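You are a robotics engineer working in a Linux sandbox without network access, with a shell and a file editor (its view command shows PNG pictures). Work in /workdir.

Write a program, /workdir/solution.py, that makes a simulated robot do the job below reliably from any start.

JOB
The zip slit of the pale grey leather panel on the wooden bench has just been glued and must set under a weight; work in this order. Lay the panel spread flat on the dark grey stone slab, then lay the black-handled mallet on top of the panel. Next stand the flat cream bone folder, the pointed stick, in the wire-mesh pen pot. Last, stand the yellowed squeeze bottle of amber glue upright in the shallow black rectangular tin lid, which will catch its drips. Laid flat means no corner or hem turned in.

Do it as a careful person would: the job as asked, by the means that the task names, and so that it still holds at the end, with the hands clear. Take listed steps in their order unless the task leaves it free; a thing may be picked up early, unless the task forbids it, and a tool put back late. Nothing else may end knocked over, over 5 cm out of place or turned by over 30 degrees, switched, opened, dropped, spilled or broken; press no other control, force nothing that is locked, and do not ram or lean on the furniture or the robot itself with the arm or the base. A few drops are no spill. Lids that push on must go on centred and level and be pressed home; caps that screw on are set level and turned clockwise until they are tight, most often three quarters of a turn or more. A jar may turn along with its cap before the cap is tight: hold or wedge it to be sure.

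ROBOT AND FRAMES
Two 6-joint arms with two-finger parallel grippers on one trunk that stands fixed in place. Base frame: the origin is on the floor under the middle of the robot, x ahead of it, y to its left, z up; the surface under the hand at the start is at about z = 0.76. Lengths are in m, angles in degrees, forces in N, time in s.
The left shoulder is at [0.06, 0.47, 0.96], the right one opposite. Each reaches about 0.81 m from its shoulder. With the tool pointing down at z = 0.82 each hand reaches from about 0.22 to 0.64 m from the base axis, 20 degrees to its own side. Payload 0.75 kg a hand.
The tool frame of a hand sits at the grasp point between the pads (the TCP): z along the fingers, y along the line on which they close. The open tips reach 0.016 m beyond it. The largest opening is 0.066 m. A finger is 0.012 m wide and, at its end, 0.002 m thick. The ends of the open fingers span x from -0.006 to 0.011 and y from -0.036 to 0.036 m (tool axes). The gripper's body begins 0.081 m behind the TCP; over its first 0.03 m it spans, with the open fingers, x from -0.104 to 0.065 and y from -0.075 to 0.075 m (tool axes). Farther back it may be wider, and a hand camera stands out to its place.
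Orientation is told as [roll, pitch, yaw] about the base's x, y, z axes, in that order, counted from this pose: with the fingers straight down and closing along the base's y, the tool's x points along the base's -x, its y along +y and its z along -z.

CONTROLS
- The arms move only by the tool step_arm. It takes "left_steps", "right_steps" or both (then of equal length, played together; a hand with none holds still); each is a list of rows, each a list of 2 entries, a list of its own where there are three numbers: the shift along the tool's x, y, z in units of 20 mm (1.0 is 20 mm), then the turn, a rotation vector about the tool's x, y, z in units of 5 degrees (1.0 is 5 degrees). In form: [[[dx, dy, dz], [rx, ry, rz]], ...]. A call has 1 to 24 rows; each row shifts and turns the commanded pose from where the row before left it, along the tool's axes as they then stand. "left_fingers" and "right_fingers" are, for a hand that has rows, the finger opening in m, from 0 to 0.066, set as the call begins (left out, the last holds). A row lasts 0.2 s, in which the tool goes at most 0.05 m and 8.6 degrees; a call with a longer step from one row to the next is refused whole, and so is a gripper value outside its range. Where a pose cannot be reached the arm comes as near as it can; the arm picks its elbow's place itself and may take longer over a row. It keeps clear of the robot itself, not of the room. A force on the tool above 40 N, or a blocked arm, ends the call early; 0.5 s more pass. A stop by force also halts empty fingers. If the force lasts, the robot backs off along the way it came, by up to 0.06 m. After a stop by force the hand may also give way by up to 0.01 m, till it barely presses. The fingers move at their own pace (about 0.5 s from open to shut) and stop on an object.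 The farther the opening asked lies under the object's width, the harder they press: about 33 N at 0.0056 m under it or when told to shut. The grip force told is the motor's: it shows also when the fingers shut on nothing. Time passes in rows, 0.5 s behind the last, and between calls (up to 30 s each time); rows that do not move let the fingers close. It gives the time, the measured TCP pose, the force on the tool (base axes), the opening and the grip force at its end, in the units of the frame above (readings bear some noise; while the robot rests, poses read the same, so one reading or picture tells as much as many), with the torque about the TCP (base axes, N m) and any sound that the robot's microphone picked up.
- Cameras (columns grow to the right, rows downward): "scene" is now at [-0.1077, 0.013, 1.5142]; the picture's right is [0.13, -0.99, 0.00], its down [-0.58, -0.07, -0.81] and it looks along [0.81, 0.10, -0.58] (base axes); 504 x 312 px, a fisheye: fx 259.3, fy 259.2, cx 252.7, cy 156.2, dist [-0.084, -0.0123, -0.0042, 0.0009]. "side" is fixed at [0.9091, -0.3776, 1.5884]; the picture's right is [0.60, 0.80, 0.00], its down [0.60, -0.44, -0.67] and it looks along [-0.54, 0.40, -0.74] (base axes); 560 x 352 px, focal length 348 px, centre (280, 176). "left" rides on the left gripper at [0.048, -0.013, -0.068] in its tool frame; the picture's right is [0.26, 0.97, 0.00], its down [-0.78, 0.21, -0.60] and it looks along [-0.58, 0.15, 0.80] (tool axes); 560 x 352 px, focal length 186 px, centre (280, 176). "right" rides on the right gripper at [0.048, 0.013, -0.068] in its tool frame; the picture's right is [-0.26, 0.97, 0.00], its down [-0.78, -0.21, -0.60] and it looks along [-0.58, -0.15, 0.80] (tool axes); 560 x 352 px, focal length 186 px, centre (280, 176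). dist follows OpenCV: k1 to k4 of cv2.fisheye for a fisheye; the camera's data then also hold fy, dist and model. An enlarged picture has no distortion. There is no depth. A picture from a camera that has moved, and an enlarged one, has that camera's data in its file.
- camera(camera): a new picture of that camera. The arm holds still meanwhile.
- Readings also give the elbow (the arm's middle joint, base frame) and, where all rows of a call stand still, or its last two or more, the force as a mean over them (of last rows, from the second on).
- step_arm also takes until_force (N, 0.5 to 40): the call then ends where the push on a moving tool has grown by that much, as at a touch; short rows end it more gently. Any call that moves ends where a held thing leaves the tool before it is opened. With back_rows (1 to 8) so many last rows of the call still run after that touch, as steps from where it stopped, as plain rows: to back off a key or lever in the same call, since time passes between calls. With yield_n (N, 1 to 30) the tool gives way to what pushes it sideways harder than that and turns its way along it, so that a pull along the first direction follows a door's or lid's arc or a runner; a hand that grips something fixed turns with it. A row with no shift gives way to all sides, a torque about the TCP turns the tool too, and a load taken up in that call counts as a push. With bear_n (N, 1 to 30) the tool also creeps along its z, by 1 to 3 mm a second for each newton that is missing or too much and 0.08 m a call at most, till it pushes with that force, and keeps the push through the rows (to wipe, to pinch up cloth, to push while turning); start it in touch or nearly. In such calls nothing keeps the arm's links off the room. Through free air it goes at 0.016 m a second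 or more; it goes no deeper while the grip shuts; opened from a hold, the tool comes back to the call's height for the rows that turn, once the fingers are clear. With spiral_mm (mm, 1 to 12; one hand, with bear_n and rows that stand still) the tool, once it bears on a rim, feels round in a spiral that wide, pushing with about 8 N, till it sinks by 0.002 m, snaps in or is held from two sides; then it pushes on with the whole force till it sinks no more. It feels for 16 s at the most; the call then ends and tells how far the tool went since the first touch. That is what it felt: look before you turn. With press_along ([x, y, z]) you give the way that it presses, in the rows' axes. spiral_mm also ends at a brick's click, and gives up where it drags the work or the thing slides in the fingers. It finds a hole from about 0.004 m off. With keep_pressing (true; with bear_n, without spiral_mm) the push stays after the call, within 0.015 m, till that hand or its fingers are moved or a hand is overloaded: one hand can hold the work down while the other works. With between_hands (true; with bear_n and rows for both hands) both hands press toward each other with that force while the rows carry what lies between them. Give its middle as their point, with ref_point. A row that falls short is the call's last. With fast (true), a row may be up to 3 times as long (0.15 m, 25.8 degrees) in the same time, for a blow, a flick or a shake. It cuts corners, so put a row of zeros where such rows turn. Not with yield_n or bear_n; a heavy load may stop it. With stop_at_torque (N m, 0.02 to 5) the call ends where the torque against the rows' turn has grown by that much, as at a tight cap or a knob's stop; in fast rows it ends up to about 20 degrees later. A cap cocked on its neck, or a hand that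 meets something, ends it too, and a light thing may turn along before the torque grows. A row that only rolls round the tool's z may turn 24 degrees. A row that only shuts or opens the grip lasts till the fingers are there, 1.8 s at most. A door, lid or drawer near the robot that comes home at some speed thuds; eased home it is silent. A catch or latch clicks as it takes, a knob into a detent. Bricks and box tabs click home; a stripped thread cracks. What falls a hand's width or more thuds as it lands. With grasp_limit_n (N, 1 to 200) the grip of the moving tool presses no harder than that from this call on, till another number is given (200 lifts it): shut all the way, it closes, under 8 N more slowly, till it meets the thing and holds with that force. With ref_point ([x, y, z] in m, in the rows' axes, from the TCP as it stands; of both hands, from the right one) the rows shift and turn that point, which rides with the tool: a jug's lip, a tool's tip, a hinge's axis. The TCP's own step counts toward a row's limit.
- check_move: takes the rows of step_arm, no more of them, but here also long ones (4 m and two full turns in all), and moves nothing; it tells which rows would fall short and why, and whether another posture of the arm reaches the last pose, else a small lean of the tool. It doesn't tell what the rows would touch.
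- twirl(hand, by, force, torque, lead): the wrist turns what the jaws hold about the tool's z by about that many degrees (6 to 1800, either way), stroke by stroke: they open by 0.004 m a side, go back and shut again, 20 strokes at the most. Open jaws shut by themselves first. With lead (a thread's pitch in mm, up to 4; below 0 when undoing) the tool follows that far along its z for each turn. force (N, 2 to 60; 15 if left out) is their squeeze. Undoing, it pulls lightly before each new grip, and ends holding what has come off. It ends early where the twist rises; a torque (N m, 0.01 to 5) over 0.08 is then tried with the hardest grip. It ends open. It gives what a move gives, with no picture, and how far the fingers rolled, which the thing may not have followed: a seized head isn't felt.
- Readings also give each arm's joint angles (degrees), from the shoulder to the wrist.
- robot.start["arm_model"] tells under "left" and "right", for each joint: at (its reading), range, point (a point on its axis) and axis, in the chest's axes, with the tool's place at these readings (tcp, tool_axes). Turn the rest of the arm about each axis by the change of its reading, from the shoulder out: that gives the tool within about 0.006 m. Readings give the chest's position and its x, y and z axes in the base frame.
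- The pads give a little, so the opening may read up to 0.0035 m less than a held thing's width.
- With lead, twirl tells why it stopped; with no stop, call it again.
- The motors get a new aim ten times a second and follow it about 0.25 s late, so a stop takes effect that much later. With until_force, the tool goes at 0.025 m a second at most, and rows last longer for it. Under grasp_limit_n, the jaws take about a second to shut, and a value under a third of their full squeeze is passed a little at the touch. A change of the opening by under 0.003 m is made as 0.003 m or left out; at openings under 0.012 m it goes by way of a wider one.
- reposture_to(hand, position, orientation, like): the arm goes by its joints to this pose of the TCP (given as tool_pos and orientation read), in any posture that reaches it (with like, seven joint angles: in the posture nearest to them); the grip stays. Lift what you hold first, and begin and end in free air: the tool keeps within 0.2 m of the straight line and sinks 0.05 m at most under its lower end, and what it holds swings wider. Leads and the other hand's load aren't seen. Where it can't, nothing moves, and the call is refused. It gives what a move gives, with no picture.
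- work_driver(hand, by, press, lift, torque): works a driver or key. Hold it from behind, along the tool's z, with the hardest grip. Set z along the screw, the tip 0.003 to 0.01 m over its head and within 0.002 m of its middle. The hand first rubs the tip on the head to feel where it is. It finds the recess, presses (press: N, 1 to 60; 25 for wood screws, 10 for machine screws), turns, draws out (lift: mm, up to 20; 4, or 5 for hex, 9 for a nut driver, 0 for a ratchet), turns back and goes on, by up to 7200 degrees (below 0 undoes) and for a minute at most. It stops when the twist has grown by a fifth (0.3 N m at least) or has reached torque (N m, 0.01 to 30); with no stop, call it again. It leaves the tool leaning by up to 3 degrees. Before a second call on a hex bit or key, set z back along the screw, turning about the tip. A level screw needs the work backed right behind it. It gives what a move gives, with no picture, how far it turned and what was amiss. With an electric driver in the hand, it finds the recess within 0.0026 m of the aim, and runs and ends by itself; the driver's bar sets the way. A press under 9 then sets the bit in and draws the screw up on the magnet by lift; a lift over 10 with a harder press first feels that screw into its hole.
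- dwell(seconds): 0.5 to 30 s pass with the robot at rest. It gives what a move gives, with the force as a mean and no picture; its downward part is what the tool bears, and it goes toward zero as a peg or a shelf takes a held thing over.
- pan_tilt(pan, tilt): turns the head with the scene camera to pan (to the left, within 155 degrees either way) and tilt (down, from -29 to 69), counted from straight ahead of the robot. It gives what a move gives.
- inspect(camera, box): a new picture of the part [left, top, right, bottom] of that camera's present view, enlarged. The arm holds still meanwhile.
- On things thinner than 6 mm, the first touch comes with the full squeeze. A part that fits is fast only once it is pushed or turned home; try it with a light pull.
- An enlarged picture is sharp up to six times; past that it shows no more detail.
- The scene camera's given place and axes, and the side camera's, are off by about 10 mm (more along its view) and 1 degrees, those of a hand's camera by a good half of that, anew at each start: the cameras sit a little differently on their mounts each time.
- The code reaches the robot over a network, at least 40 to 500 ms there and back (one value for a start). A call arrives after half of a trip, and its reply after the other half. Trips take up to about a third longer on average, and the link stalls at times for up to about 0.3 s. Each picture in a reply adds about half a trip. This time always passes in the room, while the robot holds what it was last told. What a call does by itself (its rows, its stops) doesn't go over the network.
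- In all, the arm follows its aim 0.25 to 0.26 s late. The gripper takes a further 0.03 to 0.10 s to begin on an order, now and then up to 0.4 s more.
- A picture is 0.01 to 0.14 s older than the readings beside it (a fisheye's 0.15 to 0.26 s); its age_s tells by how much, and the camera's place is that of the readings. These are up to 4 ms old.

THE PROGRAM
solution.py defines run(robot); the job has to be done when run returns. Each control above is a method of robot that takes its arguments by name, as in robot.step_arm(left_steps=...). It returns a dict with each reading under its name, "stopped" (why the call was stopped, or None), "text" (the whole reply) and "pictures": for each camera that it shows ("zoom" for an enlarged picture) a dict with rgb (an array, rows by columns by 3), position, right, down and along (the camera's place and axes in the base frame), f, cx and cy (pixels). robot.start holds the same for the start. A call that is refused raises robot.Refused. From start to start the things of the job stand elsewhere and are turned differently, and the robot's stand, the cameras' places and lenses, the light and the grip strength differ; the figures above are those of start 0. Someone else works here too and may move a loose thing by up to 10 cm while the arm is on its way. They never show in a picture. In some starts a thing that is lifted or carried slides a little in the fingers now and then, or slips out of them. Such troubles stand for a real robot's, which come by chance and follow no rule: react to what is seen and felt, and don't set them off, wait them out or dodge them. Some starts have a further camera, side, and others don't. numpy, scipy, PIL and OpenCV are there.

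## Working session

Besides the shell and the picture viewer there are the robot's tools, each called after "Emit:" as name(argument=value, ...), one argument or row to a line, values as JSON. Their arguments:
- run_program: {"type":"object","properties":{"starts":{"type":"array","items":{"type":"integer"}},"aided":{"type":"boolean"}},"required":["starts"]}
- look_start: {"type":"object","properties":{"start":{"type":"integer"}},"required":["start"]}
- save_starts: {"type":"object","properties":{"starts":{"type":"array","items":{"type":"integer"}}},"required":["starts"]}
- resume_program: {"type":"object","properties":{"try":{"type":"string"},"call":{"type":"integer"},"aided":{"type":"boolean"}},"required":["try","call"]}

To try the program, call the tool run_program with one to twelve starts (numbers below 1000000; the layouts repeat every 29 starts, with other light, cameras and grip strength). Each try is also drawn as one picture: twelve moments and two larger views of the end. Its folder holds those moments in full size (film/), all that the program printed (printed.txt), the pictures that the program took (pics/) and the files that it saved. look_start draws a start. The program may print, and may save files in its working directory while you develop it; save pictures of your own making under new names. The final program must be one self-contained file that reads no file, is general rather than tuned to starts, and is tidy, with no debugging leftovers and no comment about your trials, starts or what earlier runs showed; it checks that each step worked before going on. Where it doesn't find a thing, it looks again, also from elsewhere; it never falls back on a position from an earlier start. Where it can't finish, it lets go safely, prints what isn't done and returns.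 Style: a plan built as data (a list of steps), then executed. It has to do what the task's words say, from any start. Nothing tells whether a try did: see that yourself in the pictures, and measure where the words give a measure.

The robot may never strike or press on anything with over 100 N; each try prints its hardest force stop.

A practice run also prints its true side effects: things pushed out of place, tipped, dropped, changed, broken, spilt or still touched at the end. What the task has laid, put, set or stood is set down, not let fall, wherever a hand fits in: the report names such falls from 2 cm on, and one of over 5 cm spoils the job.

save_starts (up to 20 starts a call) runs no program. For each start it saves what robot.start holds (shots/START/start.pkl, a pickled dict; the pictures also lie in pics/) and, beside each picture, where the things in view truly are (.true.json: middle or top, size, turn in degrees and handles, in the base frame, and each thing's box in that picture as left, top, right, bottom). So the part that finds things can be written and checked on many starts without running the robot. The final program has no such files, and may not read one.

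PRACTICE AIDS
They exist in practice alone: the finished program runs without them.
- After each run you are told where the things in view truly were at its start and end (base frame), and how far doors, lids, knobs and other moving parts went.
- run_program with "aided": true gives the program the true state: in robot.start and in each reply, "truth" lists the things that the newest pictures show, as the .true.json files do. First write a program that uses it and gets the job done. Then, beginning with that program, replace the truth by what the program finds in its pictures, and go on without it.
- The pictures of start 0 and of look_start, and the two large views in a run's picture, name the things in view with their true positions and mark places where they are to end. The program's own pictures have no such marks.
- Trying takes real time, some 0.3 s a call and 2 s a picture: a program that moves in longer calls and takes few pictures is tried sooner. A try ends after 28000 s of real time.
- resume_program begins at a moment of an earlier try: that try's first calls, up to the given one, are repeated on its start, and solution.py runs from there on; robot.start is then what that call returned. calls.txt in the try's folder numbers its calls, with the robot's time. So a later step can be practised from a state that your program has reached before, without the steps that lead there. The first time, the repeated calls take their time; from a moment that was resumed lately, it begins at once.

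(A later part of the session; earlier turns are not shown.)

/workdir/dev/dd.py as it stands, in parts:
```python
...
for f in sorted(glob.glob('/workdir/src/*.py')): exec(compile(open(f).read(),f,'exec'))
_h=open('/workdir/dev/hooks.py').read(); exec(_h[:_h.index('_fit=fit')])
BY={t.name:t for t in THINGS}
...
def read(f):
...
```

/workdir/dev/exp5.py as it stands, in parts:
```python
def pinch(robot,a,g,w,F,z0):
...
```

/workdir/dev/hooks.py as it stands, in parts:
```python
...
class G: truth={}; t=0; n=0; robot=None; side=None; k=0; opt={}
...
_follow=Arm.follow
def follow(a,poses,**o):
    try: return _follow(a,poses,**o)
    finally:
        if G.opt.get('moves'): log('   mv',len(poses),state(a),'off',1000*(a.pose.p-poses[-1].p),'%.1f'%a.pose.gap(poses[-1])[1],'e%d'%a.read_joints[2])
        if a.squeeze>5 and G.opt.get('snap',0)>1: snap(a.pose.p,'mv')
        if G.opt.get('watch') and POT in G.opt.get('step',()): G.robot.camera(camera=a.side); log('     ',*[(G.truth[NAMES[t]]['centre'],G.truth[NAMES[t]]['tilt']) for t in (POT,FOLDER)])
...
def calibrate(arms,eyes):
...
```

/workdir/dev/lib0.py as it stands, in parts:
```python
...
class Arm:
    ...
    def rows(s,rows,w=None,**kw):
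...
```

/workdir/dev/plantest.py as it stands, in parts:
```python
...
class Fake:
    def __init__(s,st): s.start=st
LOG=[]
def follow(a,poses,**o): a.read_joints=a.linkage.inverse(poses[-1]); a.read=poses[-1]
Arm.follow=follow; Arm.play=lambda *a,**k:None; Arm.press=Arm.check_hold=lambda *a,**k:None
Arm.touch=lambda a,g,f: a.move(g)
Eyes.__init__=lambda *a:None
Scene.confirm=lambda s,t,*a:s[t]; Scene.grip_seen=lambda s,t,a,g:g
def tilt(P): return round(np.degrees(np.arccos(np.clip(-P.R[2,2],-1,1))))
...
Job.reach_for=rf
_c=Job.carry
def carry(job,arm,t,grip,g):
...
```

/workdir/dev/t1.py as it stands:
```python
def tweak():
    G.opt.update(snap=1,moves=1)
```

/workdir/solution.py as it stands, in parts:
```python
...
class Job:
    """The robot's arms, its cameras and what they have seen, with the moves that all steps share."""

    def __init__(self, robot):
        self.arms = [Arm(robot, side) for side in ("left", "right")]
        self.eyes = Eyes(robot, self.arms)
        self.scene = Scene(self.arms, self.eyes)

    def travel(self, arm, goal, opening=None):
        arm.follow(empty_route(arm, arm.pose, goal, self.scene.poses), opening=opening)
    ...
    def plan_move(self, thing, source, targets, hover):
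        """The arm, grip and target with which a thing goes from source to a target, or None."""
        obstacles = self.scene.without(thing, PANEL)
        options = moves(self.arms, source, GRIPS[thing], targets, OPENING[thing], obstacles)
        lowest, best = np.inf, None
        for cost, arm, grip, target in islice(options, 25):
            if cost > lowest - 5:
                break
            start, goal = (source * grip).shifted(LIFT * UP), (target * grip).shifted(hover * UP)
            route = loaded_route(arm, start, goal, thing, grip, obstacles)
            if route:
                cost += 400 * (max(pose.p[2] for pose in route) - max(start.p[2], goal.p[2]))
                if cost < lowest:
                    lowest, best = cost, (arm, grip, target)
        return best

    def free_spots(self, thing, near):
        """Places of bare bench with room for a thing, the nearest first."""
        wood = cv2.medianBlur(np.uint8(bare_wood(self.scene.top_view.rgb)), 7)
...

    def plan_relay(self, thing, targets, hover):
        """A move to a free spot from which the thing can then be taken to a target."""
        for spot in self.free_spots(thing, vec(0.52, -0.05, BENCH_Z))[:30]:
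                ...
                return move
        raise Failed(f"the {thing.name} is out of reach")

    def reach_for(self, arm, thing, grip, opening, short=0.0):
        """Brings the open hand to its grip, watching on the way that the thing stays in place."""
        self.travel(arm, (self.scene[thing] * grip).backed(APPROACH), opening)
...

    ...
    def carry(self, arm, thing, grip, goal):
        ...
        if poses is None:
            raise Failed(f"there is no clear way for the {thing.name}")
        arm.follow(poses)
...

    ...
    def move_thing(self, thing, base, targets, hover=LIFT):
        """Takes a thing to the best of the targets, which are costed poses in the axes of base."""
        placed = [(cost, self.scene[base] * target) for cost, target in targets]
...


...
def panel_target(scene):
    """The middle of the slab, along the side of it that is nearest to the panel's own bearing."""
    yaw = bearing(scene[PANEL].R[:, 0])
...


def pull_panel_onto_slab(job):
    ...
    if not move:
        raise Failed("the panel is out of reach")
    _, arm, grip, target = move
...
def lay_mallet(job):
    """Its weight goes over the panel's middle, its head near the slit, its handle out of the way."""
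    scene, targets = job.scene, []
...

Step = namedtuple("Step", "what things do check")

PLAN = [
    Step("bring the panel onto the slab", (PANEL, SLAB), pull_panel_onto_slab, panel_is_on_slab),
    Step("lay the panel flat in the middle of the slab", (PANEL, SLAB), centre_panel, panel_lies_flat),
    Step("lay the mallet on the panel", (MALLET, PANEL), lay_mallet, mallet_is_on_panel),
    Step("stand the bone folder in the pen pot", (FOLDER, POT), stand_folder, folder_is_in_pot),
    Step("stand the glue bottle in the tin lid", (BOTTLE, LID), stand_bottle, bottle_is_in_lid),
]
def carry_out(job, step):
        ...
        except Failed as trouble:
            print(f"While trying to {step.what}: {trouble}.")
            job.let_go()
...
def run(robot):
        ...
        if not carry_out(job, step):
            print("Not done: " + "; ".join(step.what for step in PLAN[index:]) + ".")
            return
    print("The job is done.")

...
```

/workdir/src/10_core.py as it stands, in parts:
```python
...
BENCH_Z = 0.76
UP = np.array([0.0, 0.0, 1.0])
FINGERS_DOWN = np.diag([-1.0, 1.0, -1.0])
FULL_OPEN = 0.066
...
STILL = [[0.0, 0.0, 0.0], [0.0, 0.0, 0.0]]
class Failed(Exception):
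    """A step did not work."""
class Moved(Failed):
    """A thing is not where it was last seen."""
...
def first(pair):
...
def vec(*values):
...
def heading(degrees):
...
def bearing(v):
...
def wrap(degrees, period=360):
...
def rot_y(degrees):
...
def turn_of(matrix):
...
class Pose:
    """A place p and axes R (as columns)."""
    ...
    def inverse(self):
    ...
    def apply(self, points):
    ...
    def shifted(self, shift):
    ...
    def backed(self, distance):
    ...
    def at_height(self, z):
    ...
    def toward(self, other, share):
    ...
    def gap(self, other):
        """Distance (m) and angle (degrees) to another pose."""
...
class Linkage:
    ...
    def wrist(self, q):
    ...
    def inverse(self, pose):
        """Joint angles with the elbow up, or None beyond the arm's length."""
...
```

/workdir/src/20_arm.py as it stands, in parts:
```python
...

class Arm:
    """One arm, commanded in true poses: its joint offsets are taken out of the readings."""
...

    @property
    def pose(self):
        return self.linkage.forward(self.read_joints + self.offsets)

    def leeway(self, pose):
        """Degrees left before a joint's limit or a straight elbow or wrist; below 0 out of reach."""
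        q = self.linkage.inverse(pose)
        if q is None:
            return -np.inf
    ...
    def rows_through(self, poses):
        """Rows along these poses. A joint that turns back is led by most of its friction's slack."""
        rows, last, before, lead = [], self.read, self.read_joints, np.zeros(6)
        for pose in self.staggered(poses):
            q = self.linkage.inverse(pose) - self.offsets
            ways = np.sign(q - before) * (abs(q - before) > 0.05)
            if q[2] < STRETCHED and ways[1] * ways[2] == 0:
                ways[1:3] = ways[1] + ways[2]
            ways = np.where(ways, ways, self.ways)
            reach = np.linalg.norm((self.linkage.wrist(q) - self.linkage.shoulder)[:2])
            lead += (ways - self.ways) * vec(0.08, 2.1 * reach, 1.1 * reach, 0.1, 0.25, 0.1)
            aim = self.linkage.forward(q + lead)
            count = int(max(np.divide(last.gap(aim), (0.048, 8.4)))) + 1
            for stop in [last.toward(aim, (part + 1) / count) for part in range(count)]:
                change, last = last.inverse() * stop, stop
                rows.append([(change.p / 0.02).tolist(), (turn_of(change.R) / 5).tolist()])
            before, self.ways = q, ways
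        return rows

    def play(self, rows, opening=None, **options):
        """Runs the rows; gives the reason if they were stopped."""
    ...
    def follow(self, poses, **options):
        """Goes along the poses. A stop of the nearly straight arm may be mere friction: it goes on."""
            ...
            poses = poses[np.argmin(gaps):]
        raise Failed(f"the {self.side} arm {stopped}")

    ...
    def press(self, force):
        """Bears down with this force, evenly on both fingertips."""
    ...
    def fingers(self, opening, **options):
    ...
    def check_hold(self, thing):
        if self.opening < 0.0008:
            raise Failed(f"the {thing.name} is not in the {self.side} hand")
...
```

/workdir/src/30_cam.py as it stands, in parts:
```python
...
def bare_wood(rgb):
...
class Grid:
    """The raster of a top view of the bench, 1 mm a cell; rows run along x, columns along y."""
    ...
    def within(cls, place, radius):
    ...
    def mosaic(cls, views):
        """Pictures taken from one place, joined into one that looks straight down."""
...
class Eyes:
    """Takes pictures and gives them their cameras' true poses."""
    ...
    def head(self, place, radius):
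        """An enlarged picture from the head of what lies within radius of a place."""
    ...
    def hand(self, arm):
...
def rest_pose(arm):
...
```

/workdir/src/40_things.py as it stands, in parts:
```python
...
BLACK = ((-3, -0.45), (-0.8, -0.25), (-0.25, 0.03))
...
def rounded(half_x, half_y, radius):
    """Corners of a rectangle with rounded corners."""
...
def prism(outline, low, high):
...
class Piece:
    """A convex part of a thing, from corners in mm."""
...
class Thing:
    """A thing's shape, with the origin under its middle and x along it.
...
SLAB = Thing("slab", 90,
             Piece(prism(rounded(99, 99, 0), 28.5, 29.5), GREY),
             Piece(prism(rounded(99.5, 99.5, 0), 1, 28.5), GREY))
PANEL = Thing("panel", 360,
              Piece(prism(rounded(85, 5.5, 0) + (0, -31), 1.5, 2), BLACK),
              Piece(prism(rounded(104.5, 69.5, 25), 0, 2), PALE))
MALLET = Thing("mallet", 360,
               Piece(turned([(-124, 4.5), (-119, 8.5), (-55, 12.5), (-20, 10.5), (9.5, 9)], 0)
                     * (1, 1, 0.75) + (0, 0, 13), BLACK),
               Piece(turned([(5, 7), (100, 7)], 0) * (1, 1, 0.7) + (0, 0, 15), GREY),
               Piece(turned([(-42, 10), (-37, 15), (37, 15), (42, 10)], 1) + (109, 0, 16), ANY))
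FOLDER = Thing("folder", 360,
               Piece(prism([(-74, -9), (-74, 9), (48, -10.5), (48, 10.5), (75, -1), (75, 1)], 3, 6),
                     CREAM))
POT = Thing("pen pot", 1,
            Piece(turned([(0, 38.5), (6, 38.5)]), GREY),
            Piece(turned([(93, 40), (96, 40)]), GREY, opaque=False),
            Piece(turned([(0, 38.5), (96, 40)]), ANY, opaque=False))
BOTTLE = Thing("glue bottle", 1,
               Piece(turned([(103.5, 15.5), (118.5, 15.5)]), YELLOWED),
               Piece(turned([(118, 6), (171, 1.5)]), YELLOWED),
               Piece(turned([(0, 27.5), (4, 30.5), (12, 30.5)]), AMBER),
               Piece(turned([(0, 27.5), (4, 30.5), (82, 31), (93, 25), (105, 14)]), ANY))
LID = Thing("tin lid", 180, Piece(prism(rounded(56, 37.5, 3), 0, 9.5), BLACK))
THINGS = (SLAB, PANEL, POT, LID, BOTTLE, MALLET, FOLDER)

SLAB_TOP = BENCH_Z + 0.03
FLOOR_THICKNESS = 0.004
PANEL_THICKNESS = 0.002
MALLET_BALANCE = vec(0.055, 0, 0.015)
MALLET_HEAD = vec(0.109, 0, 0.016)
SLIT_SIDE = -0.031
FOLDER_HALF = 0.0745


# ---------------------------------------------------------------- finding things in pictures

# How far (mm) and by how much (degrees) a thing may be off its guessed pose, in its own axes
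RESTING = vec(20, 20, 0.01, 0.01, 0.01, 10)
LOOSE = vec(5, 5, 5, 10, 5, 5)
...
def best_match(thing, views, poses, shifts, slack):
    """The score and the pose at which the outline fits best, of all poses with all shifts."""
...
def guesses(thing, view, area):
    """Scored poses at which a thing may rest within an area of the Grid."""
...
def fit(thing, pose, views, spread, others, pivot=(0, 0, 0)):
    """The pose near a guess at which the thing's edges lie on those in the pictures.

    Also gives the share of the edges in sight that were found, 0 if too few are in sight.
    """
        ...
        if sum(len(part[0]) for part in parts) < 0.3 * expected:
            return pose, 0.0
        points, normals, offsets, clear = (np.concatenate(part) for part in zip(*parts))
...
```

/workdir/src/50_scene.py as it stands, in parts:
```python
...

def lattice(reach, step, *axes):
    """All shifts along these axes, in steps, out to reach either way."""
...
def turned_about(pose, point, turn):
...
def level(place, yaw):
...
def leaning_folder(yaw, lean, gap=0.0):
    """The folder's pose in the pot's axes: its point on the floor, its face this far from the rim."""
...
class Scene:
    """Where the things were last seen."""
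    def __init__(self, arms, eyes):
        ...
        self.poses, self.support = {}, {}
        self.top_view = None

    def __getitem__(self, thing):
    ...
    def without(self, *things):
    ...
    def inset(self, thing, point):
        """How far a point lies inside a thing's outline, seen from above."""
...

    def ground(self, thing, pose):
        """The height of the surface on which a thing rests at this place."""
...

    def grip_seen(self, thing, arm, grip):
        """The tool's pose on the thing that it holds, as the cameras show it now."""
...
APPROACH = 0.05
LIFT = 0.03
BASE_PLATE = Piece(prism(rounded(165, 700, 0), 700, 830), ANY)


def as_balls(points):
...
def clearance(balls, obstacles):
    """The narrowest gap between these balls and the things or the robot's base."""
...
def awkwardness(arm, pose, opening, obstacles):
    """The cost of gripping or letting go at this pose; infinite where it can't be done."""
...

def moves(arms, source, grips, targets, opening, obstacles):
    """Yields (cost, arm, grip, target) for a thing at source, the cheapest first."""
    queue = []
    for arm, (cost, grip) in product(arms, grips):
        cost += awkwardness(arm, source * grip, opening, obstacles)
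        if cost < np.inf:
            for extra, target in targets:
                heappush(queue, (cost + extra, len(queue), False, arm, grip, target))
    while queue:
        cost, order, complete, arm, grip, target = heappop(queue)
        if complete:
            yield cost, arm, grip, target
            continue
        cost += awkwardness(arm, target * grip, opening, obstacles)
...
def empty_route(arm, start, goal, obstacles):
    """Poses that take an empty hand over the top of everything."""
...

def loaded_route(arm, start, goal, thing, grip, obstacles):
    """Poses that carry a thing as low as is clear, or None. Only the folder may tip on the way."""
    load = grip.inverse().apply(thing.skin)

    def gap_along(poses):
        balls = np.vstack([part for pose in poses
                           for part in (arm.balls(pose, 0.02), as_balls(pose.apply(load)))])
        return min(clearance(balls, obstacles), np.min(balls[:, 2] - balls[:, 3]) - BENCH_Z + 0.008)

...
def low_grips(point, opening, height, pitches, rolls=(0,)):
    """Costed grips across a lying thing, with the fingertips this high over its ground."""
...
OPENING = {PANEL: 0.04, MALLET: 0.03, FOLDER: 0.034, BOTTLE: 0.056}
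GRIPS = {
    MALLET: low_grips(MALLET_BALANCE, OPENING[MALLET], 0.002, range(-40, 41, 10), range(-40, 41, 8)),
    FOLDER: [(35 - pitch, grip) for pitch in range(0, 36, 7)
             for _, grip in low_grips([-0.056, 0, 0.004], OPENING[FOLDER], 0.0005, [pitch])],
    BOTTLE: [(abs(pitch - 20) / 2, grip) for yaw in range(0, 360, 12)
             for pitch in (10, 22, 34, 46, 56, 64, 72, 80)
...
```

View /workdir/dev/v.png

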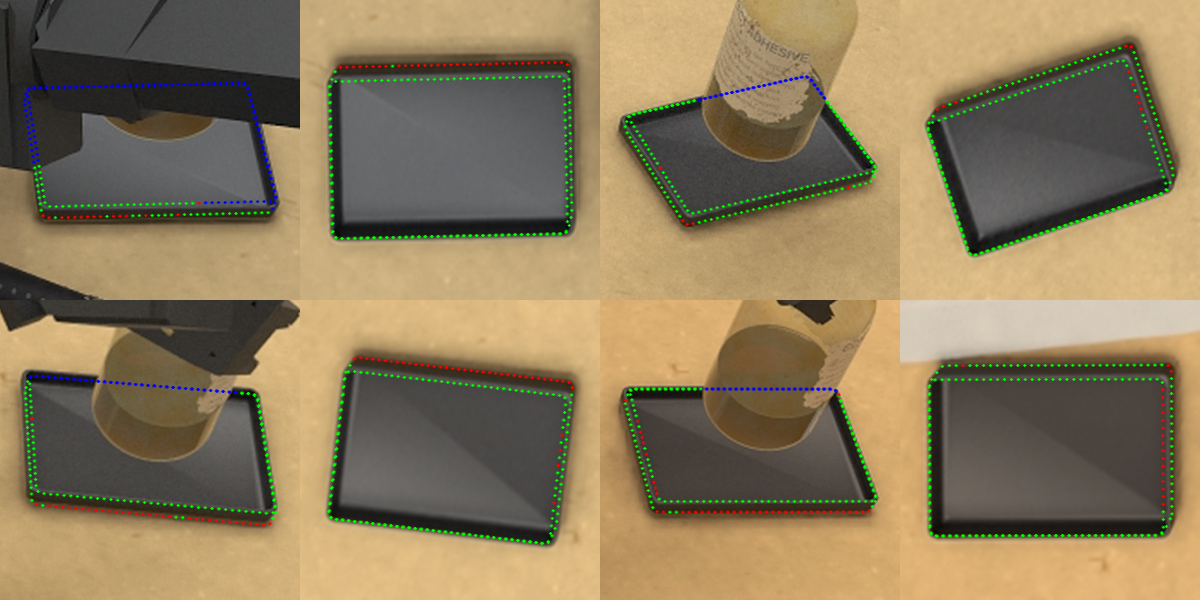

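```bash
cd /workdir && cp -r src src_v1 && python - <<'E'
def sub(p,a,b):
    s=open(p).read(); assert s.count(a)==1,(p,a,s.count(a)); open(p,'w').write(s.replace(a,b))
p='src/20_arm.py'
sub(p,'''    def leeway(self, pose):''','''    @property
    def holding(self):
        return self.opening > 0.0008 and self.squeeze > 2

    def reach(self, pose):
        return np.linalg.norm((pose.p - self.linkage.shoulder)[:2])

    def leeway(self, pose):''')
sub(p,'''            reach = np.linalg.norm((self.linkage.wrist(q) - self.linkage.shoulder)[:2])
''','''            reach = self.reach(pose.backed(self.linkage.hand))
''')
sub(p,'''            count = int(max(np.divide(last.gap(aim), (0.048, 8.4)))) + 1
            for stop in [last.toward(aim, (part + 1) / count) for part in range(count)]:
                change, last = last.inverse() * stop, stop
                rows.append([(change.p / 0.02).tolist(), (turn_of(change.R) / 5).tolist()])
            before, self.ways = q, ways
''','''            hoist = (before[1] - q[1]) / np.interp(self.reach(pose), (0.45, 0.62), (4, 1))
            rows += rows_between(last, aim, self.holding * hoist)
            last, before, self.ways = aim, q, ways
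''')
sub(p,'''        """Rows along these poses. A joint that turns back is led by most of its friction's slack."""
''','''        """Rows along these poses.

        A joint that turns back is led by most of its friction's slack, and the shoulder raises
        a load slowly where it is far out.
        """
''')
sub(p,'''class Arm:''','''def rows_between(start, end, least=0):
    count = int(max(least, *np.divide(start.gap(end), (0.048, 8.4)))) + 1
    stops = [start.toward(end, share) for share in np.linspace(0, 1, count + 1)]
    changes = [before.inverse() * after for before, after in zip(stops, stops[1:])]
    return [[(change.p / 0.02).tolist(), (turn_of(change.R) / 5).tolist()] for change in changes]


class Arm:''')
sub(p,'''        if self.opening < 0.0008:''','''        if not self.holding:''')

p='src/40_things.py'
sub(p,'''LID = Thing("tin lid", 180, Piece(prism(rounded(56, 37.5, 3), 0, 9.5), BLACK))''','''LID = Thing("tin lid", 180,
            Piece(prism(rounded(55.5, 37.5, 3), 9, 9.5), BLACK),
            Piece(prism(rounded(56, 38, 3), 0, 9), BLACK))''')
sub(p,'''were found, 0 if too few are in sight.''','''were found: NaN if too few are in sight.''')
sub(p,'''            return pose, 0.0''','''            return pose, np.nan''')
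sub(p,'''FOLDER_HALF = 0.0745
''','''FOLDER_HALF = 0.0745

# Places along the long things, and how far their undersides are off level ground there (mm)
UNDERSIDES = {MALLET: [(-119, 4), (-55, 0), (10, 3), (15, 8), (95, 8), (105, 0), (110, 0)],
              FOLDER: [(-70, 0), (70, 0)],
              PANEL: [(-100, 0), (100, 0)]}
''')

p='src/50_scene.py'
s=open(p).read()
a=s.index('    def ground(self'); b=s.index('    def grip_seen')
s=s[:a]+'''    def ground(self, thing, points):
        """The height of what would bear a thing at these points."""
        heights = BENCH_Z + 0 * points[..., 0]
        if thing in (PANEL, MALLET, FOLDER, BOTTLE):
            heights += (SLAB_TOP - BENCH_Z) * (self.inset(SLAB, points) > 0)
            in_lid = self.inset(LID, points) > 0
            heights += (FLOOR_THICKNESS if thing is BOTTLE else LID.corners[:, 2].max()) * in_lid
        if thing in (MALLET, FOLDER, BOTTLE):
            heights += PANEL_THICKNESS * (self.inset(PANEL, points) > 0)
        return heights

    def settled(self, thing, place, yaw):
        """The pose in which a thing comes to rest here, level or propped up on an edge."""
        pose = level(place, yaw)
        if thing not in UNDERSIDES:
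            return pose.at_height(self.ground(thing, pose.p))
        marks, gaps = np.transpose(UNDERSIDES[thing]) / 1000
        along = np.arange(marks[0], marks[-1] + 0.001, 0.001)
        needed = self.ground(thing, pose.p + along[:, None] * pose.R[:, 0])
        slopes = np.linspace(-0.4, 0.4, 81)
        heights = np.max(needed - np.interp(along, marks, gaps) - np.outer(slopes, along), axis=1)
        balance = MALLET_BALANCE[0] if thing is MALLET else 0
        best = np.argmin(heights + slopes * balance)
        return pose.at_height(heights[best]) * Pose([0, 0, 0], rot_y(-bearing([1, slopes[best]])))

    def keep(self, thing, pose, support):
        """Notes a fitted pose if the pictures bear it out. Gives None if they can't tell."""
        if np.isnan(support):
            return None
        found = support > (0.45 if thing is PANEL else 0.65)
        if found:
            self.poses[thing], self.support[thing] = pose, support
        return found

    def locate(self, thing, guess, views):
        """Looks for a resting thing near a guessed pose."""
        others = self.without(thing)
        if guess.R[2, 2] < 0.9:
            return self.keep(thing, *fit(thing, guess, views, LOOSE, others))
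        ray, yaw = views[0].pose.p - guess.p, bearing(guess.R[:, 0])
        place = guess.p + ray / ray[2] * (self.settled(thing, guess.p, yaw).p[2] - guess.p[2])
        poses = [self.settled(thing, place, yaw + turn)
                 for turn in (0, -2.5, 2.5, -5, 5)[:thing.period]]
        _, guess = best_match(thing, views, poses, lattice(0.012, 0.002, *LEVEL_AXES), 0.002)
        return self.keep(thing, *fit(thing, guess, views, RESTING, others))

    def locate_in_pot(self, view):
        """Looks for the folder leaning in the pen pot."""
        poses = [self[POT] * leaning_folder(yaw, lean)
                 for yaw in range(0, 360, 10) for lean in (14, 20, 25, 30, 35)]
        score, guess = best_match(FOLDER, [view], poses, lattice(0.009, 0.003, *LEVEL_AXES), 0.003)
        return score > 0.55 and self.locate(FOLDER, guess, [view])

    def has_room(self, thing, pose):
        """Whether a thing could be at this pose without lying inside one of the others."""
        points = pose.apply(thing.skin)
        return all(np.mean(other.distance(place, points) < -0.004) < 0.15
                   for other, place in self.without(thing).items())

    def search(self, thing, view, area):
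        if thing is FOLDER and POT in self.poses and self.locate_in_pot(view):
            return True
        for score, guess in sorted(guesses(thing, view, area), key=first, reverse=True)[:3]:
            if score > 0.3 and self.locate(thing, guess, [view]):
                if self.has_room(thing, self[thing]):
                    return True
                del self.poses[thing]
        return False

    def survey(self, held=None):
        """Looks over the whole bench. A thing that an arm hides is taken to be where it was."""
        self.top_view = Grid.mosaic(self.eyes.survey())
        wood = cv2.erode(np.uint8(bare_wood(self.top_view.rgb)), np.ones((9, 9), np.uint8))
        self.bench = cv2.fillConvexPoly(wood * 0, cv2.convexHull(cv2.findNonZero(wood)), 1) > 0
        self.bench &= Grid.within(vec(0.25, -0.1, 0), 0.7)
        for thing, pose in self.without(held).items():
            leaning = thing is FOLDER and pose.R[2, 2] < 0.9 and not held
            if leaning or self.locate(thing, pose, [self.top_view]) is False:
                del self.poses[thing]
        for thing in THINGS:
            if thing not in self.poses:
                self.search(thing, self.top_view, self.bench)

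    def views_of(self, thing, pose, arm):
        return [self.eyes.head(pose.apply(thing.middle), thing.radius + 0.04), self.eyes.hand(arm)]

    def confirm(self, thing, arm):
        """The thing's pose, from a fresh look with the head and a hand."""
        if self.locate(thing, self[thing], self.views_of(thing, self[thing], arm)) is False:
            raise Moved(f"the {thing.name} is no longer where it was")
        return self[thing]

    def has_stayed(self, thing, arm):
        """Checks that a partly hidden thing is still in place."""
        known = self[thing]
        found = self.locate(thing, known, self.views_of(thing, known, arm))
        shift = np.linalg.norm(self[thing].p - known.p)
        self.poses[thing] = known
        return found is not False and shift < 0.008

'''+s[b:]
s=s.replace("        self.top_view = None\n","        self.top_view = self.bench = None\n")
s=s.replace('''def lattice(reach''','''LEVEL_AXES = np.eye(3)[:2]


def lattice(reach''')
open(p,'w').write(s)
E
cat > src/60_job.py <<'E'


# ---------------------------------------------------------------- moving things

class Load:
    """A thing in a hand; grip is the tool's pose in the thing's axes."""

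    def __init__(self, scene, arm, thing, grip):
        self.scene, self.arm, self.thing, self.grip = scene, arm, thing, grip
        self.origin = scene[thing]

    def track(self):
        self.arm.check_hold(self.thing)
        self.scene.poses[self.thing] = self.arm.pose * self.grip.inverse()

    def look(self):
        """Sees how the thing now sits in the fingers."""
        self.track()
        self.grip = self.scene.grip_seen(self.thing, self.arm, self.grip)
        self.track()

    def draw_in(self):
        """Slides a heavy thing along the bench to where the shoulder has the strength to raise it."""
        arm, obstacles = self.arm, self.scene.without(self.thing)
        start = self.origin * self.grip
        inward = bearing(arm.linkage.shoulder - start.p)
        ends = [start]
        for turn in (0, -25, 25, -50, 50):
            end = start
            while arm.reach(end) > HOIST_REACH:
                end = end.shifted(0.005 * heading(inward + turn))
                balls = loaded_balls(arm, [end], self.thing, self.grip)
                if arm.leeway(end) < 3 or clearance(balls, obstacles) < 0.02:
                    break
                ends.append(end)
        shift = min(ends, key=lambda end: max(arm.reach(end), HOIST_REACH)).p - start.p
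        if shift.any():
            arm.play(rows_between(arm.pose, arm.pose.shifted(shift), np.linalg.norm(shift) / 0.004))
            self.track()
            self.origin = self.scene[self.thing].at_height(self.origin.p[2])

    def lift(self):
        for _ in range(2):
            self.arm.move((self.origin * self.grip).shifted(LIFT * UP), step=0.008)
        self.look()

    def route_to(self, target, hover):
        goal = (target * self.grip).shifted(hover * UP)
        return loaded_route(self.arm, self.arm.pose, goal, self.thing, self.grip,
                            self.scene.without(self.thing))

    def carry(self, targets, hover):
        """Brings the thing over the best of these costed targets, and gives that one."""
        arm, thing = self.arm, self.thing
        options = placings([(0, arm, self.grip)], arm.pose * self.grip.inverse(), targets,
                           OPENING[thing], self.scene.without(thing, PANEL))
        for *_, target in islice(options, 12):
            route = self.route_to(target, hover)
            if route:
                arm.follow(route)
                self.track()
                return target
        raise Failed(f"there is no clear way for the {thing.name}")

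    def set_down(self, target):
        """Lowers the thing till it bears on its ground, and lets go."""
        self.look()
        arm, goal = self.arm, target * self.grip
        for height, step in ((0.016, 0.008), (0.006, 0.004), (-0.002, 0.002)):
            arm.move(goal.shifted(height * UP), step=step, turn=3)
        if arm.pose.p[2] > goal.p[2] + 0.002:
            arm.move(goal, step=0.002)
        arm.fingers(OPENING[self.thing])
        self.scene.poses[self.thing] = target
        arm.move(goal.backed(APPROACH), step=0.015)


# x and y (to the hand's own side) of the places from which the hands look for what the head misses
LOOKOUTS = [(0.32, 0.3), (0.5, 0.3), (0.45, 0.08), (0.3, 0.08)]


class Job:
    """The robot's arms, its cameras and what they have seen, with the moves that all steps share."""

    def __init__(self, robot):
        self.arms = [Arm(robot, side) for side in ("left", "right")]
        self.eyes = Eyes(robot, self.arms)
        self.scene = Scene(self.arms, self.eyes)
        self.troubles = (Failed, robot.Refused)
        self.load = None

    def travel(self, arm, goal, opening=None):
        arm.follow(empty_route(arm, arm.pose, goal, self.scene.poses), opening=opening)

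    def rest(self):
        for arm in self.arms:
            if arm.pose.gap(rest_pose(arm))[0] > 0.04:
                self.travel(arm, rest_pose(arm))

    def look(self, needed):
        """Surveys the bench; what is needed and not seen is sought with the hands' cameras."""
        scene = self.scene
        scene.survey()
        for arm, (x, y) in product(self.arms, LOOKOUTS):
            missing = [thing for thing in needed if thing not in scene.poses]
            if missing:
                self.travel(arm, Pose([x, y * arm.sign, 1.0], FINGERS_DOWN), FULL_OPEN)
                view = self.eyes.hand(arm)
                for thing in missing:
                    scene.search(thing, view, scene.bench & Grid.within(view.pose.p, 0.4))
                self.rest()

    def free_spots(self, thing, near):
        """Places of bare bench with room for a thing, the nearest first."""
        wood = cv2.medianBlur(np.uint8(bare_wood(self.scene.top_view.rgb)), 7)
        room = cv2.distanceTransform(wood, cv2.DIST_L2, 3) * Grid.CELL
        wanted = np.linalg.norm(thing.corners[:, :2], axis=1).max() + 0.02
        spots = Grid.places(30 * np.argwhere(room[::30, ::30] > wanted)[:, ::-1])
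        return sorted(spots, key=lambda spot: np.linalg.norm(spot - near))

    def put_back(self):
        """Sets down what a hand still holds: where it came from, or on a free spot nearby."""
        load, self.load = self.load, None
        if load and load.arm.holding:
            places = [load.origin] + [Pose(spot, load.origin.R)
                                      for spot in self.free_spots(load.thing, load.origin.p)[:20]]
            targets = [(1000 * load.origin.gap(place)[0], place)
                       for place in places if self.scene.has_room(load.thing, place)]
            load.set_down(load.carry(targets, LIFT))

    def let_go(self):
        """Lowers whatever is still held till it touches, and opens the hand."""
        for arm in self.arms:
            if arm.holding:
                arm.play(rows_between(arm.pose, arm.pose.at_height(BENCH_Z + 0.03)), until_force=25)
                arm.fingers(arm.opening + 0.02)

    def plan_move(self, thing, source, targets, hover):
        """The arm, grip and target with which a thing goes from source to a target, or None."""
        obstacles = self.scene.without(thing, PANEL)
        options = moves(self.arms, source, GRIPS[thing], targets, OPENING[thing], obstacles)
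        lowest, best = np.inf, None
        for cost, arm, grip, target in islice(options, 25):
            if cost > lowest - 5:
                break
            start, goal = (source * grip).shifted(LIFT * UP), (target * grip).shifted(hover * UP)
            route = loaded_route(arm, start, goal, thing, grip, obstacles)
            if route:
                cost += 400 * (max(pose.p[2] for pose in route) - max(start.p[2], goal.p[2]))
                if cost < lowest:
                    lowest, best = cost, (arm, grip, target)
        return best

    def plan_relay(self, thing, targets, hover):
        """A move to a free spot from which the thing can then be taken to a target."""
        for spot in self.free_spots(thing, vec(0.52, -0.05, BENCH_Z))[:30]:
            good = [yaw for yaw in range(0, thing.period, 30)
                    if self.plan_move(thing, level(spot, yaw), targets, hover)]
            stops = [(0, level(spot, yaw)) for yaw in range(0, 360, 15) if yaw % thing.period in good]
            move = stops and self.plan_move(thing, self.scene[thing], stops, LIFT)
            if move:
                return move
        raise Failed(f"the {thing.name} is out of reach")

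    def reach_for(self, arm, thing, grip, opening, short=0.0):
        """Brings the open hand to its grip, watching on the way that the thing stays in place."""
        goal = (self.scene[thing] * grip).backed(APPROACH)
        route = empty_route(arm, arm.pose, goal, self.scene.poses)
        near = [pose for pose in route if pose.gap(goal)[0] < 0.13]
        for leg in route[:-len(near)], near[:len(near) // 2], near[len(near) // 2:]:
            arm.follow(leg, opening=opening)
            self.scene.confirm(thing, arm)
        arm.move((self.scene[thing] * grip).backed(0.032), step=0.012)
        arm.move((self.scene.confirm(thing, arm) * grip).backed(0.012), step=0.012)
        arm.move((self.scene[thing] * grip).backed(short + 0.004), step=0.004)
        arm.move((self.scene[thing] * grip).backed(short), step=0.002)

    def pick_up(self, arm, thing, grip):
        self.reach_for(arm, thing, grip, OPENING[thing])
        arm.fingers(0.0)
        arm.check_hold(thing)
        self.load = Load(self.scene, arm, thing, grip)
        if thing is MALLET:
            self.load.draw_in()
        self.load.lift()
        return self.load

    def move_thing(self, thing, base, targets, hover=LIFT):
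        """Takes a thing to the best of the targets, which are costed poses in the axes of base."""
        scene = self.scene

        def placed():
            return [(cost, scene[base] * target) for cost, target in targets]

        move = self.plan_move(thing, scene[thing], placed(), hover)
        arm, grip, target = move or self.plan_relay(thing, placed(), hover)
        load = self.pick_up(arm, thing, grip)
        for _ in range(3):
            scene.survey(held=thing)
            if not move:
                return load.set_down(load.carry([(0, target)], LIFT))
            target = load.carry(placed(), hover)
            if scene.has_stayed(base, arm):
                return load.set_down(target)
            load.carry([(0, load.origin)], LIFT)
        raise Moved(f"the {base.name} is no longer where it was")


# ---------------------------------------------------------------- the panel

PINCH_SPOT = vec(0.085, 0.012, PANEL_THICKNESS)
PANEL_PITCHES = (0, -12, 12, -24, 24)

# Height, distance still to go and length of a row, for each leg on which the panel is laid down
LAYING_LEGS = [(0.05, 0.12, 0.012), (0.035, 0.03, 0.012), (0.02, 0, 0.008), (0.004, 0, 0.008)]


def panel_target(scene):
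    """The middle of the slab, along the side of it that is nearest to the panel's own bearing."""
    yaw = bearing(scene[PANEL].R[:, 0])
    yaw += wrap(bearing(scene[SLAB].R[:, 0]) - yaw, 90)
    return level(scene[SLAB].p, yaw).at_height(SLAB_TOP)


def plan_panel_move(job, spot, yaws, targets):
    """The arm, grip and target for moving the panel with both fingertips on it at a spot."""
    grips = low_grips([0, 0, 0], OPENING[PANEL], 0, PANEL_PITCHES)
    grips = [(3 * cost, level(spot, yaw) * grip) for cost, grip in grips for yaw in yaws]
    for _, *move in moves(job.arms, job.scene[PANEL], grips, targets, OPENING[PANEL],
                          job.scene.without(PANEL, SLAB)):
        return move
    raise Failed("the panel is out of reach")


def pull_panel_onto_slab(job):
    """Pinches up the end that is nearer the slab and draws it across, so that the rest trails flat."""
    scene = job.scene
    slab = scene[SLAB].at_height(SLAB_TOP)
    end = np.sign(scene[PANEL].inverse().apply(slab.p)[0])
    spot = PINCH_SPOT * (end, 1, 1)
    course = bearing(slab.p - scene[PANEL].apply(-spot))
    targets = []
    for yaw, pitch, short in product(range(0, 360, 90), PANEL_PITCHES, (0, 0.02, 0.04)):
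        target = slab * level([0, 0, 0], yaw) * Pose([-end * short, 0, 0])
        swerve = abs(wrap(bearing(end * target.R[:, 0]) - course))
        targets.append((2 * swerve + abs(pitch) + 1000 * short,
                        turned_about(target, target.apply(spot), pitch * target.R[:, 1])))
    arm, grip, target = plan_panel_move(job, spot, [0], targets)

    job.reach_for(arm, PANEL, grip, OPENING[PANEL], short=0.001)
    if not scene.has_stayed(SLAB, arm):
        raise Moved("the slab is no longer where it was")
    arm.press(22)
    arm.fingers(0.0)
    arm.move((scene[PANEL] * grip).at_height(SLAB_TOP + 0.07), step=0.012)
    goal, ahead = target * grip, heading(bearing(end * target.R[:, 0]))
    for height, to_go, step in LAYING_LEGS:
        arm.check_hold(PANEL)
        arm.move(goal.shifted(height * UP - to_go * ahead), step=step, turn=4)
    arm.fingers(OPENING[PANEL])
    smooth_crease(arm, goal)


def smooth_crease(arm, pinch):
    """Presses down the ridge that the pinch has left, with the shut fingertips."""
    arm.move(pinch.shifted(0.025 * UP), step=0.015)
    arm.fingers(0.004)
    arm.move(pinch.shifted(0.012 * UP), step=0.006)
    arm.move(pinch.shifted(0.001 * UP), step=0.003)
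    arm.press(18)
    arm.move(pinch.backed(APPROACH), step=0.015)


def panel_is_on_slab(scene):
    return scene.inset(SLAB, scene[PANEL].p) > 0.04


def centre_panel(job):
    """Slides the panel under two fingertips."""
    arm, grip, target = plan_panel_move(job, PINCH_SPOT * (0, 1, 1), [0, 45, 90, 135],
                                        [(0, panel_target(job.scene))])
    job.reach_for(arm, PANEL, grip, OPENING[PANEL], short=0.001)
    arm.play([STILL] * 3, bear_n=4)
    arm.move((target * grip).at_height(arm.pose.p[2]), step=0.004, turn=2, bear_n=4)
    arm.move(arm.pose.backed(APPROACH), step=0.015)


def panel_lies_flat(scene):
    distance, angle = scene[PANEL].gap(panel_target(scene))
    return distance < 0.008 and angle < 5 and scene.support[PANEL] > 0.7


# ---------------------------------------------------------------- mallet, folder and bottle

def lay_mallet(job):
    """Its weight goes over the panel's middle, its head near the slit, its handle out of the way."""
    scene, targets = job.scene, []
    for yaw in range(0, 360, 10):
        target = level([0, 0, PANEL_THICKNESS], yaw) * Pose([-0.045, 0, 0])
        off_slit = abs(target.apply(MALLET_HEAD)[1] - SLIT_SIDE)
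        shadow = (scene[PANEL] * target).at_height(BENCH_Z).apply(MALLET.skin)
        crowding = max(0.08 - clearance(as_balls(shadow), scene.without(MALLET, PANEL, SLAB)), 0)
        targets.append((500 * off_slit + 40 * target.R[1, 0] ** 4 + 1500 * crowding, target))
    job.move_thing(MALLET, PANEL, targets)


def mallet_is_on_panel(scene):
    return scene.inset(PANEL, scene[MALLET].apply([MALLET.middle, MALLET_HEAD])).min() > 0.012


def stand_folder(job):
    targets = [(0, leaning_folder(yaw, 16, gap=0.005).shifted(0.003 * UP))
               for yaw in range(0, 360, 15)]
    job.move_thing(FOLDER, POT, targets, hover=0.12)


def folder_is_in_pot(scene):
    foot, top = sorted(scene[FOLDER].apply([[-FOLDER_HALF, 0, 0], [FOLDER_HALF, 0, 0]]),
                       key=lambda end: end[2])
    return scene.inset(POT, foot) > -0.008 and top[2] - foot[2] > 0.1


def stand_bottle(job):
    targets = [(0, level([0, 0, FLOOR_THICKNESS], yaw)) for yaw in range(0, 360, 15)]
    job.move_thing(BOTTLE, LID, targets)


def bottle_is_in_lid(scene):
    return scene.inset(LID, scene[BOTTLE].p) > 0.028


# ---------------------------------------------------------------- the plan

Step = namedtuple("Step", "what things do check")

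PLAN = [
    Step("bring the panel onto the slab", (PANEL, SLAB), pull_panel_onto_slab, panel_is_on_slab),
    Step("spread the panel flat on the slab", (PANEL, SLAB), centre_panel, panel_lies_flat),
    Step("lay the mallet on the panel", (MALLET, PANEL), lay_mallet, mallet_is_on_panel),
    Step("stand the bone folder in the pen pot", (FOLDER, POT), stand_folder, folder_is_in_pot),
    Step("stand the glue bottle in the tin lid", (BOTTLE, LID), stand_bottle, bottle_is_in_lid),
]
ATTEMPTS = 6


def is_done(job, step):
    return all(thing in job.scene.poses for thing in step.things) and step.check(job.scene)


def carry_out(job, step):
    """Tries a step till a look with empty hands shows it done."""
    for _ in range(ATTEMPTS):
        if is_done(job, step):
            break
        for action in (step.do, Job.put_back, Job.let_go, Job.rest, lambda job: job.look(step.things)):
            try:
                action(job)
            except job.troubles as trouble:
                print(f"While trying to {step.what}: {trouble}.")
    return is_done(job, step)


def run(robot):
    job = Job(robot)
    calibrate(job.arms, job.eyes)
    job.look(THINGS)
    for step in PLAN:
        if not carry_out(job, step):
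            break
    left = [step.what for step in PLAN if not is_done(job, step)]
    print("Not done: " + "; ".join(left) + "." if left else "The job is done.")
E
python - <<'E'
def sub(p,a,b):
    s=open(p).read(); assert s.count(a)==1,(p,a,s.count(a)); open(p,'w').write(s.replace(a,b))
p='/workdir/src/50_scene.py'
s=open(p).read()
a=s.index('def moves('); b=s.index('    while queue:')
s=s[:a]+'''def moves(arms, source, grips, targets, opening, obstacles):
    """Yields (cost, arm, grip, target) for a thing that lies at source, the cheapest first."""
    holds = [(cost + awkwardness(arm, source * grip, opening, obstacles), arm, grip)
             for arm, (cost, grip) in product(arms, grips)]
    return placings([hold for hold in holds if hold[0] < np.inf], source, targets, opening, obstacles)


def placings(holds, source, targets, opening, obstacles):
    """Yields (cost, arm, grip, target) for these costed holds on a thing, the cheapest first."""
    queue = []
    for (cost, arm, grip), (extra, target) in product(holds, targets):
        heappush(queue, (cost + extra, len(queue), False, arm, grip, target))
'''+s[b:]
open(p,'w').write(s)
sub(p,'''def loaded_route(''','''def loaded_balls(arm, poses, thing, grip):
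    load = grip.inverse().apply(thing.skin)
    return np.vstack([part for pose in poses
                      for part in (arm.balls(pose, 0.02), as_balls(pose.apply(load)))])


def loaded_route(''')
sub(p,'''    load = grip.inverse().apply(thing.skin)

    def gap_along(poses):
        balls = np.vstack([part for pose in poses
                           for part in (arm.balls(pose, 0.02), as_balls(pose.apply(load)))])
''','''    def gap_along(poses):
        balls = loaded_balls(arm, poses, thing, grip)
''')
sub(p,"LIFT = 0.03\n","LIFT = 0.03\nHOIST_REACH = 0.62\n")
p='/workdir/src/20_arm.py'
sub(p,'''raise Failed(f"the {self.side} arm {stopped}")''','''raise Failed(stopped.split(";")[0])''')
p='/workdir/dev/hooks.py'
sub(p,"if G.opt.get('moves'):","if G.opt.get('moves') and poses:")
p='/workdir/dev/plantest.py'
s=open(p).read()
s=s.replace("s.start=st","s.start=st; s.Refused=KeyError")
s=s.replace("Scene.confirm=","Scene.survey=lambda *a,**k:None; Scene.has_stayed=lambda *a:True; Scene.confirm=")
s=s.replace("def follow(a,poses,**o): a.read_joints","def follow(a,poses,**o):\n    if poses: a.read_joints")
s=s.replace("Arm.play=lambda *a,**k:None;","Arm.play=play;").replace("Arm.follow=follow;",'''def play(a,rows,*r,**k):
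    P=a.pose
    for d,t in rows: P=P*Pose(0.02*np.array(d))
    if P.gap(a.pose)[0]>0: LOG.append('drag%d>%d'%(100*a.reach(a.pose),100*a.reach(P)))
    follow(a,[P])
Arm.follow=follow;''')
a=s.index('_c=Job.carry'); b=s.index('rng=')
s=s[:a]+'''_c=Load.route_to
def route_to(l,t,h):
    r=_c(l,t,h)
    if r: LOG.append('h%d t%d'%(100*(max((p*l.grip.inverse()).apply(l.thing.corners)[:,2].min() for p in r)-.76),tilt(r[-1])))
    return r
Load.route_to=route_to
'''+s[b:]
open(p,'w').write(s)
E
cd /workdir; (python dev/plantest.py 'range(0,29,2)' > /tmp/a.txt 2>&1 &  python dev/plantest.py 'range(1,29,2)' > /tmp/b.txt 2>&1; wait); sort -n /tmp/a.txt /tmp/b.txt | cut -c1-200
```

```text
0 l0/0 | l0/0 | l40/0 drag68>61 h6 t40 | l14/0 h15 t60 | l80/0 h3 t80 3s
1 r0/0 | l0/0 | r30/0 drag65>61 h6 t30 | l28/0 h12 t46 | r72/0 h3 t72 3s
2 r0/0 | r0/0 | r21/7 drag63>61 h19 t21 | l0/0 h13 t74 | r46/0 h3 t46 13s
3 r0/0 | l0/0 | r19/15 h6 t19 | l35/0 h13 t39 | l80/0 h3 t80 3s
4 r0/0 | r0/0 | r37/30 drag68>61 h6 t37 | l14/0 h15 t60 | r46/0 h3 t46 3s
5 r0/0 | r0/0 | r20/0 drag62>61 h6 t20 | l21/0 h12 t53 | l46/0 h3 t46 RELAY r34/0 h3 t34 6s
6 r0/0 | l0/0 | r20/0 h6 t20 | l7/0 h15 t67 | r72/0 h3 t72 3s
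7 r0/0 | r0/0 | r40/0 drag69>61 h6 t40 | l35/0 h13 t39 | l56/0 h3 t56 RELAY r46/0 h3 t46 4s
8 r0/0 | r0/0 | r48/36 drag69>61 h6 t48 | l21/0 h13 t53 | r80/0 h3 t80 2s
9 r0/0 | r0/0 | r25/15 drag64>61 h6 t25 | l35/0 h13 t39 | r46/0 h3 t46 15s
10 r0/0 | l0/0 | r10/0 h6 t10 | l7/0 h17 t67 | l64/0 h3 t64 RELAY r22/0 h3 t22 8s
11 r0/0 | r0/0 | r32/30 drag64>61 h6 t32 | l0/0 h15 t74 | r72/0 h3 t72 3s
12 r0/0 | r0/0 | r40/0 drag66>61 h7 t40 | l0/0 h12 t74 | l64/0 h3 t64 RELAY r34/0 h3 t34 6s
13 r12/0 | l12/0 | r19/15 drag62>61 h6 t19 | l35/0 h15 t39 | l64/0 h3 t64 RELAY r46/0 h3 t46 4s
14 r0/0 | l0/0 | r41/36 drag69>61 h7 t41 | l21/0 h12 t53 | r80/0 h3 t80 2s
15 r0/0 | r0/0 | r0/0 h6 t0 | l0/0 h13 t74 | r56/0 h3 t56 3s
16 r0/0 | r0/0 | r0/0 h6 t0 | l14/0 h12 t60 | r56/0 h3 t56 4s
17 l24/0 | l0/0 | r43/15 drag69>61 h6 t43 | l35/0 h12 t39 | l56/0 h3 t56 RELAY r22/0 h3 t22 6s
18 r0/0 | r0/0 | r20/0 h6 t20 | l21/0 h15 t53 | r72/0 h3 t72 2s
19 r0/0 | r0/0 | r31/7 drag65>61 h6 t31 | l14/0 h12 t60 | r64/0 h3 t64 2s
20 r0/0 | r0/0 | r0/0 h6 t0 | l35/0 h13 t39 | r64/0 h3 t64 2s
21 r0/0 | r0/0 | r43/15 drag70>62 h6 t43 | l0/0 h12 t74 | r46/0 h3 t46 4s
22 r0/0 | r0/0 | r20/0 drag62>61 h6 t20 | l28/0 h12 t46 | l56/0 h3 t56 RELAY r46/0 h3 t46 7s
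23 r0/0 | l0/0 | r37/30 drag67>61 h6 t37 | l14/0 h12 t60 | l64/0 h3 t64 RELAY r22/0 h3 t22 6s
24 r0/0 | l0/0 | r20/0 h6 t20 | l35/0 h13 t39 | l80/0 h3 t80 3s
25 r0/0 | r0/0 | r32/30 drag65>61 h6 t32 | l21/0 h15 t53 | r64/0 h3 t64 4s
26 l12/0 | l0/0 | r40/0 drag67>61 h6 t40 | l14/0 h15 t60 | l72/0 h3 t72 RELAY r22/0 h3 t22 6s
27 l12/0 | l0/0 | r40/0 drag70>61 h6 t40 | l35/0 h15 t39 | l46/0 h3 t46 RELAY r22/0 h3 t22 6s
28 r0/0 | r0/0 | r20/0 h6 t20 | l35/0 h13 t39 | r80/0 h3 t80 3s
```

```bash
cd /workdir && cat src/*.py dev/hooks.py dev/t1.py > solution.py
```

```text
(no output)
```

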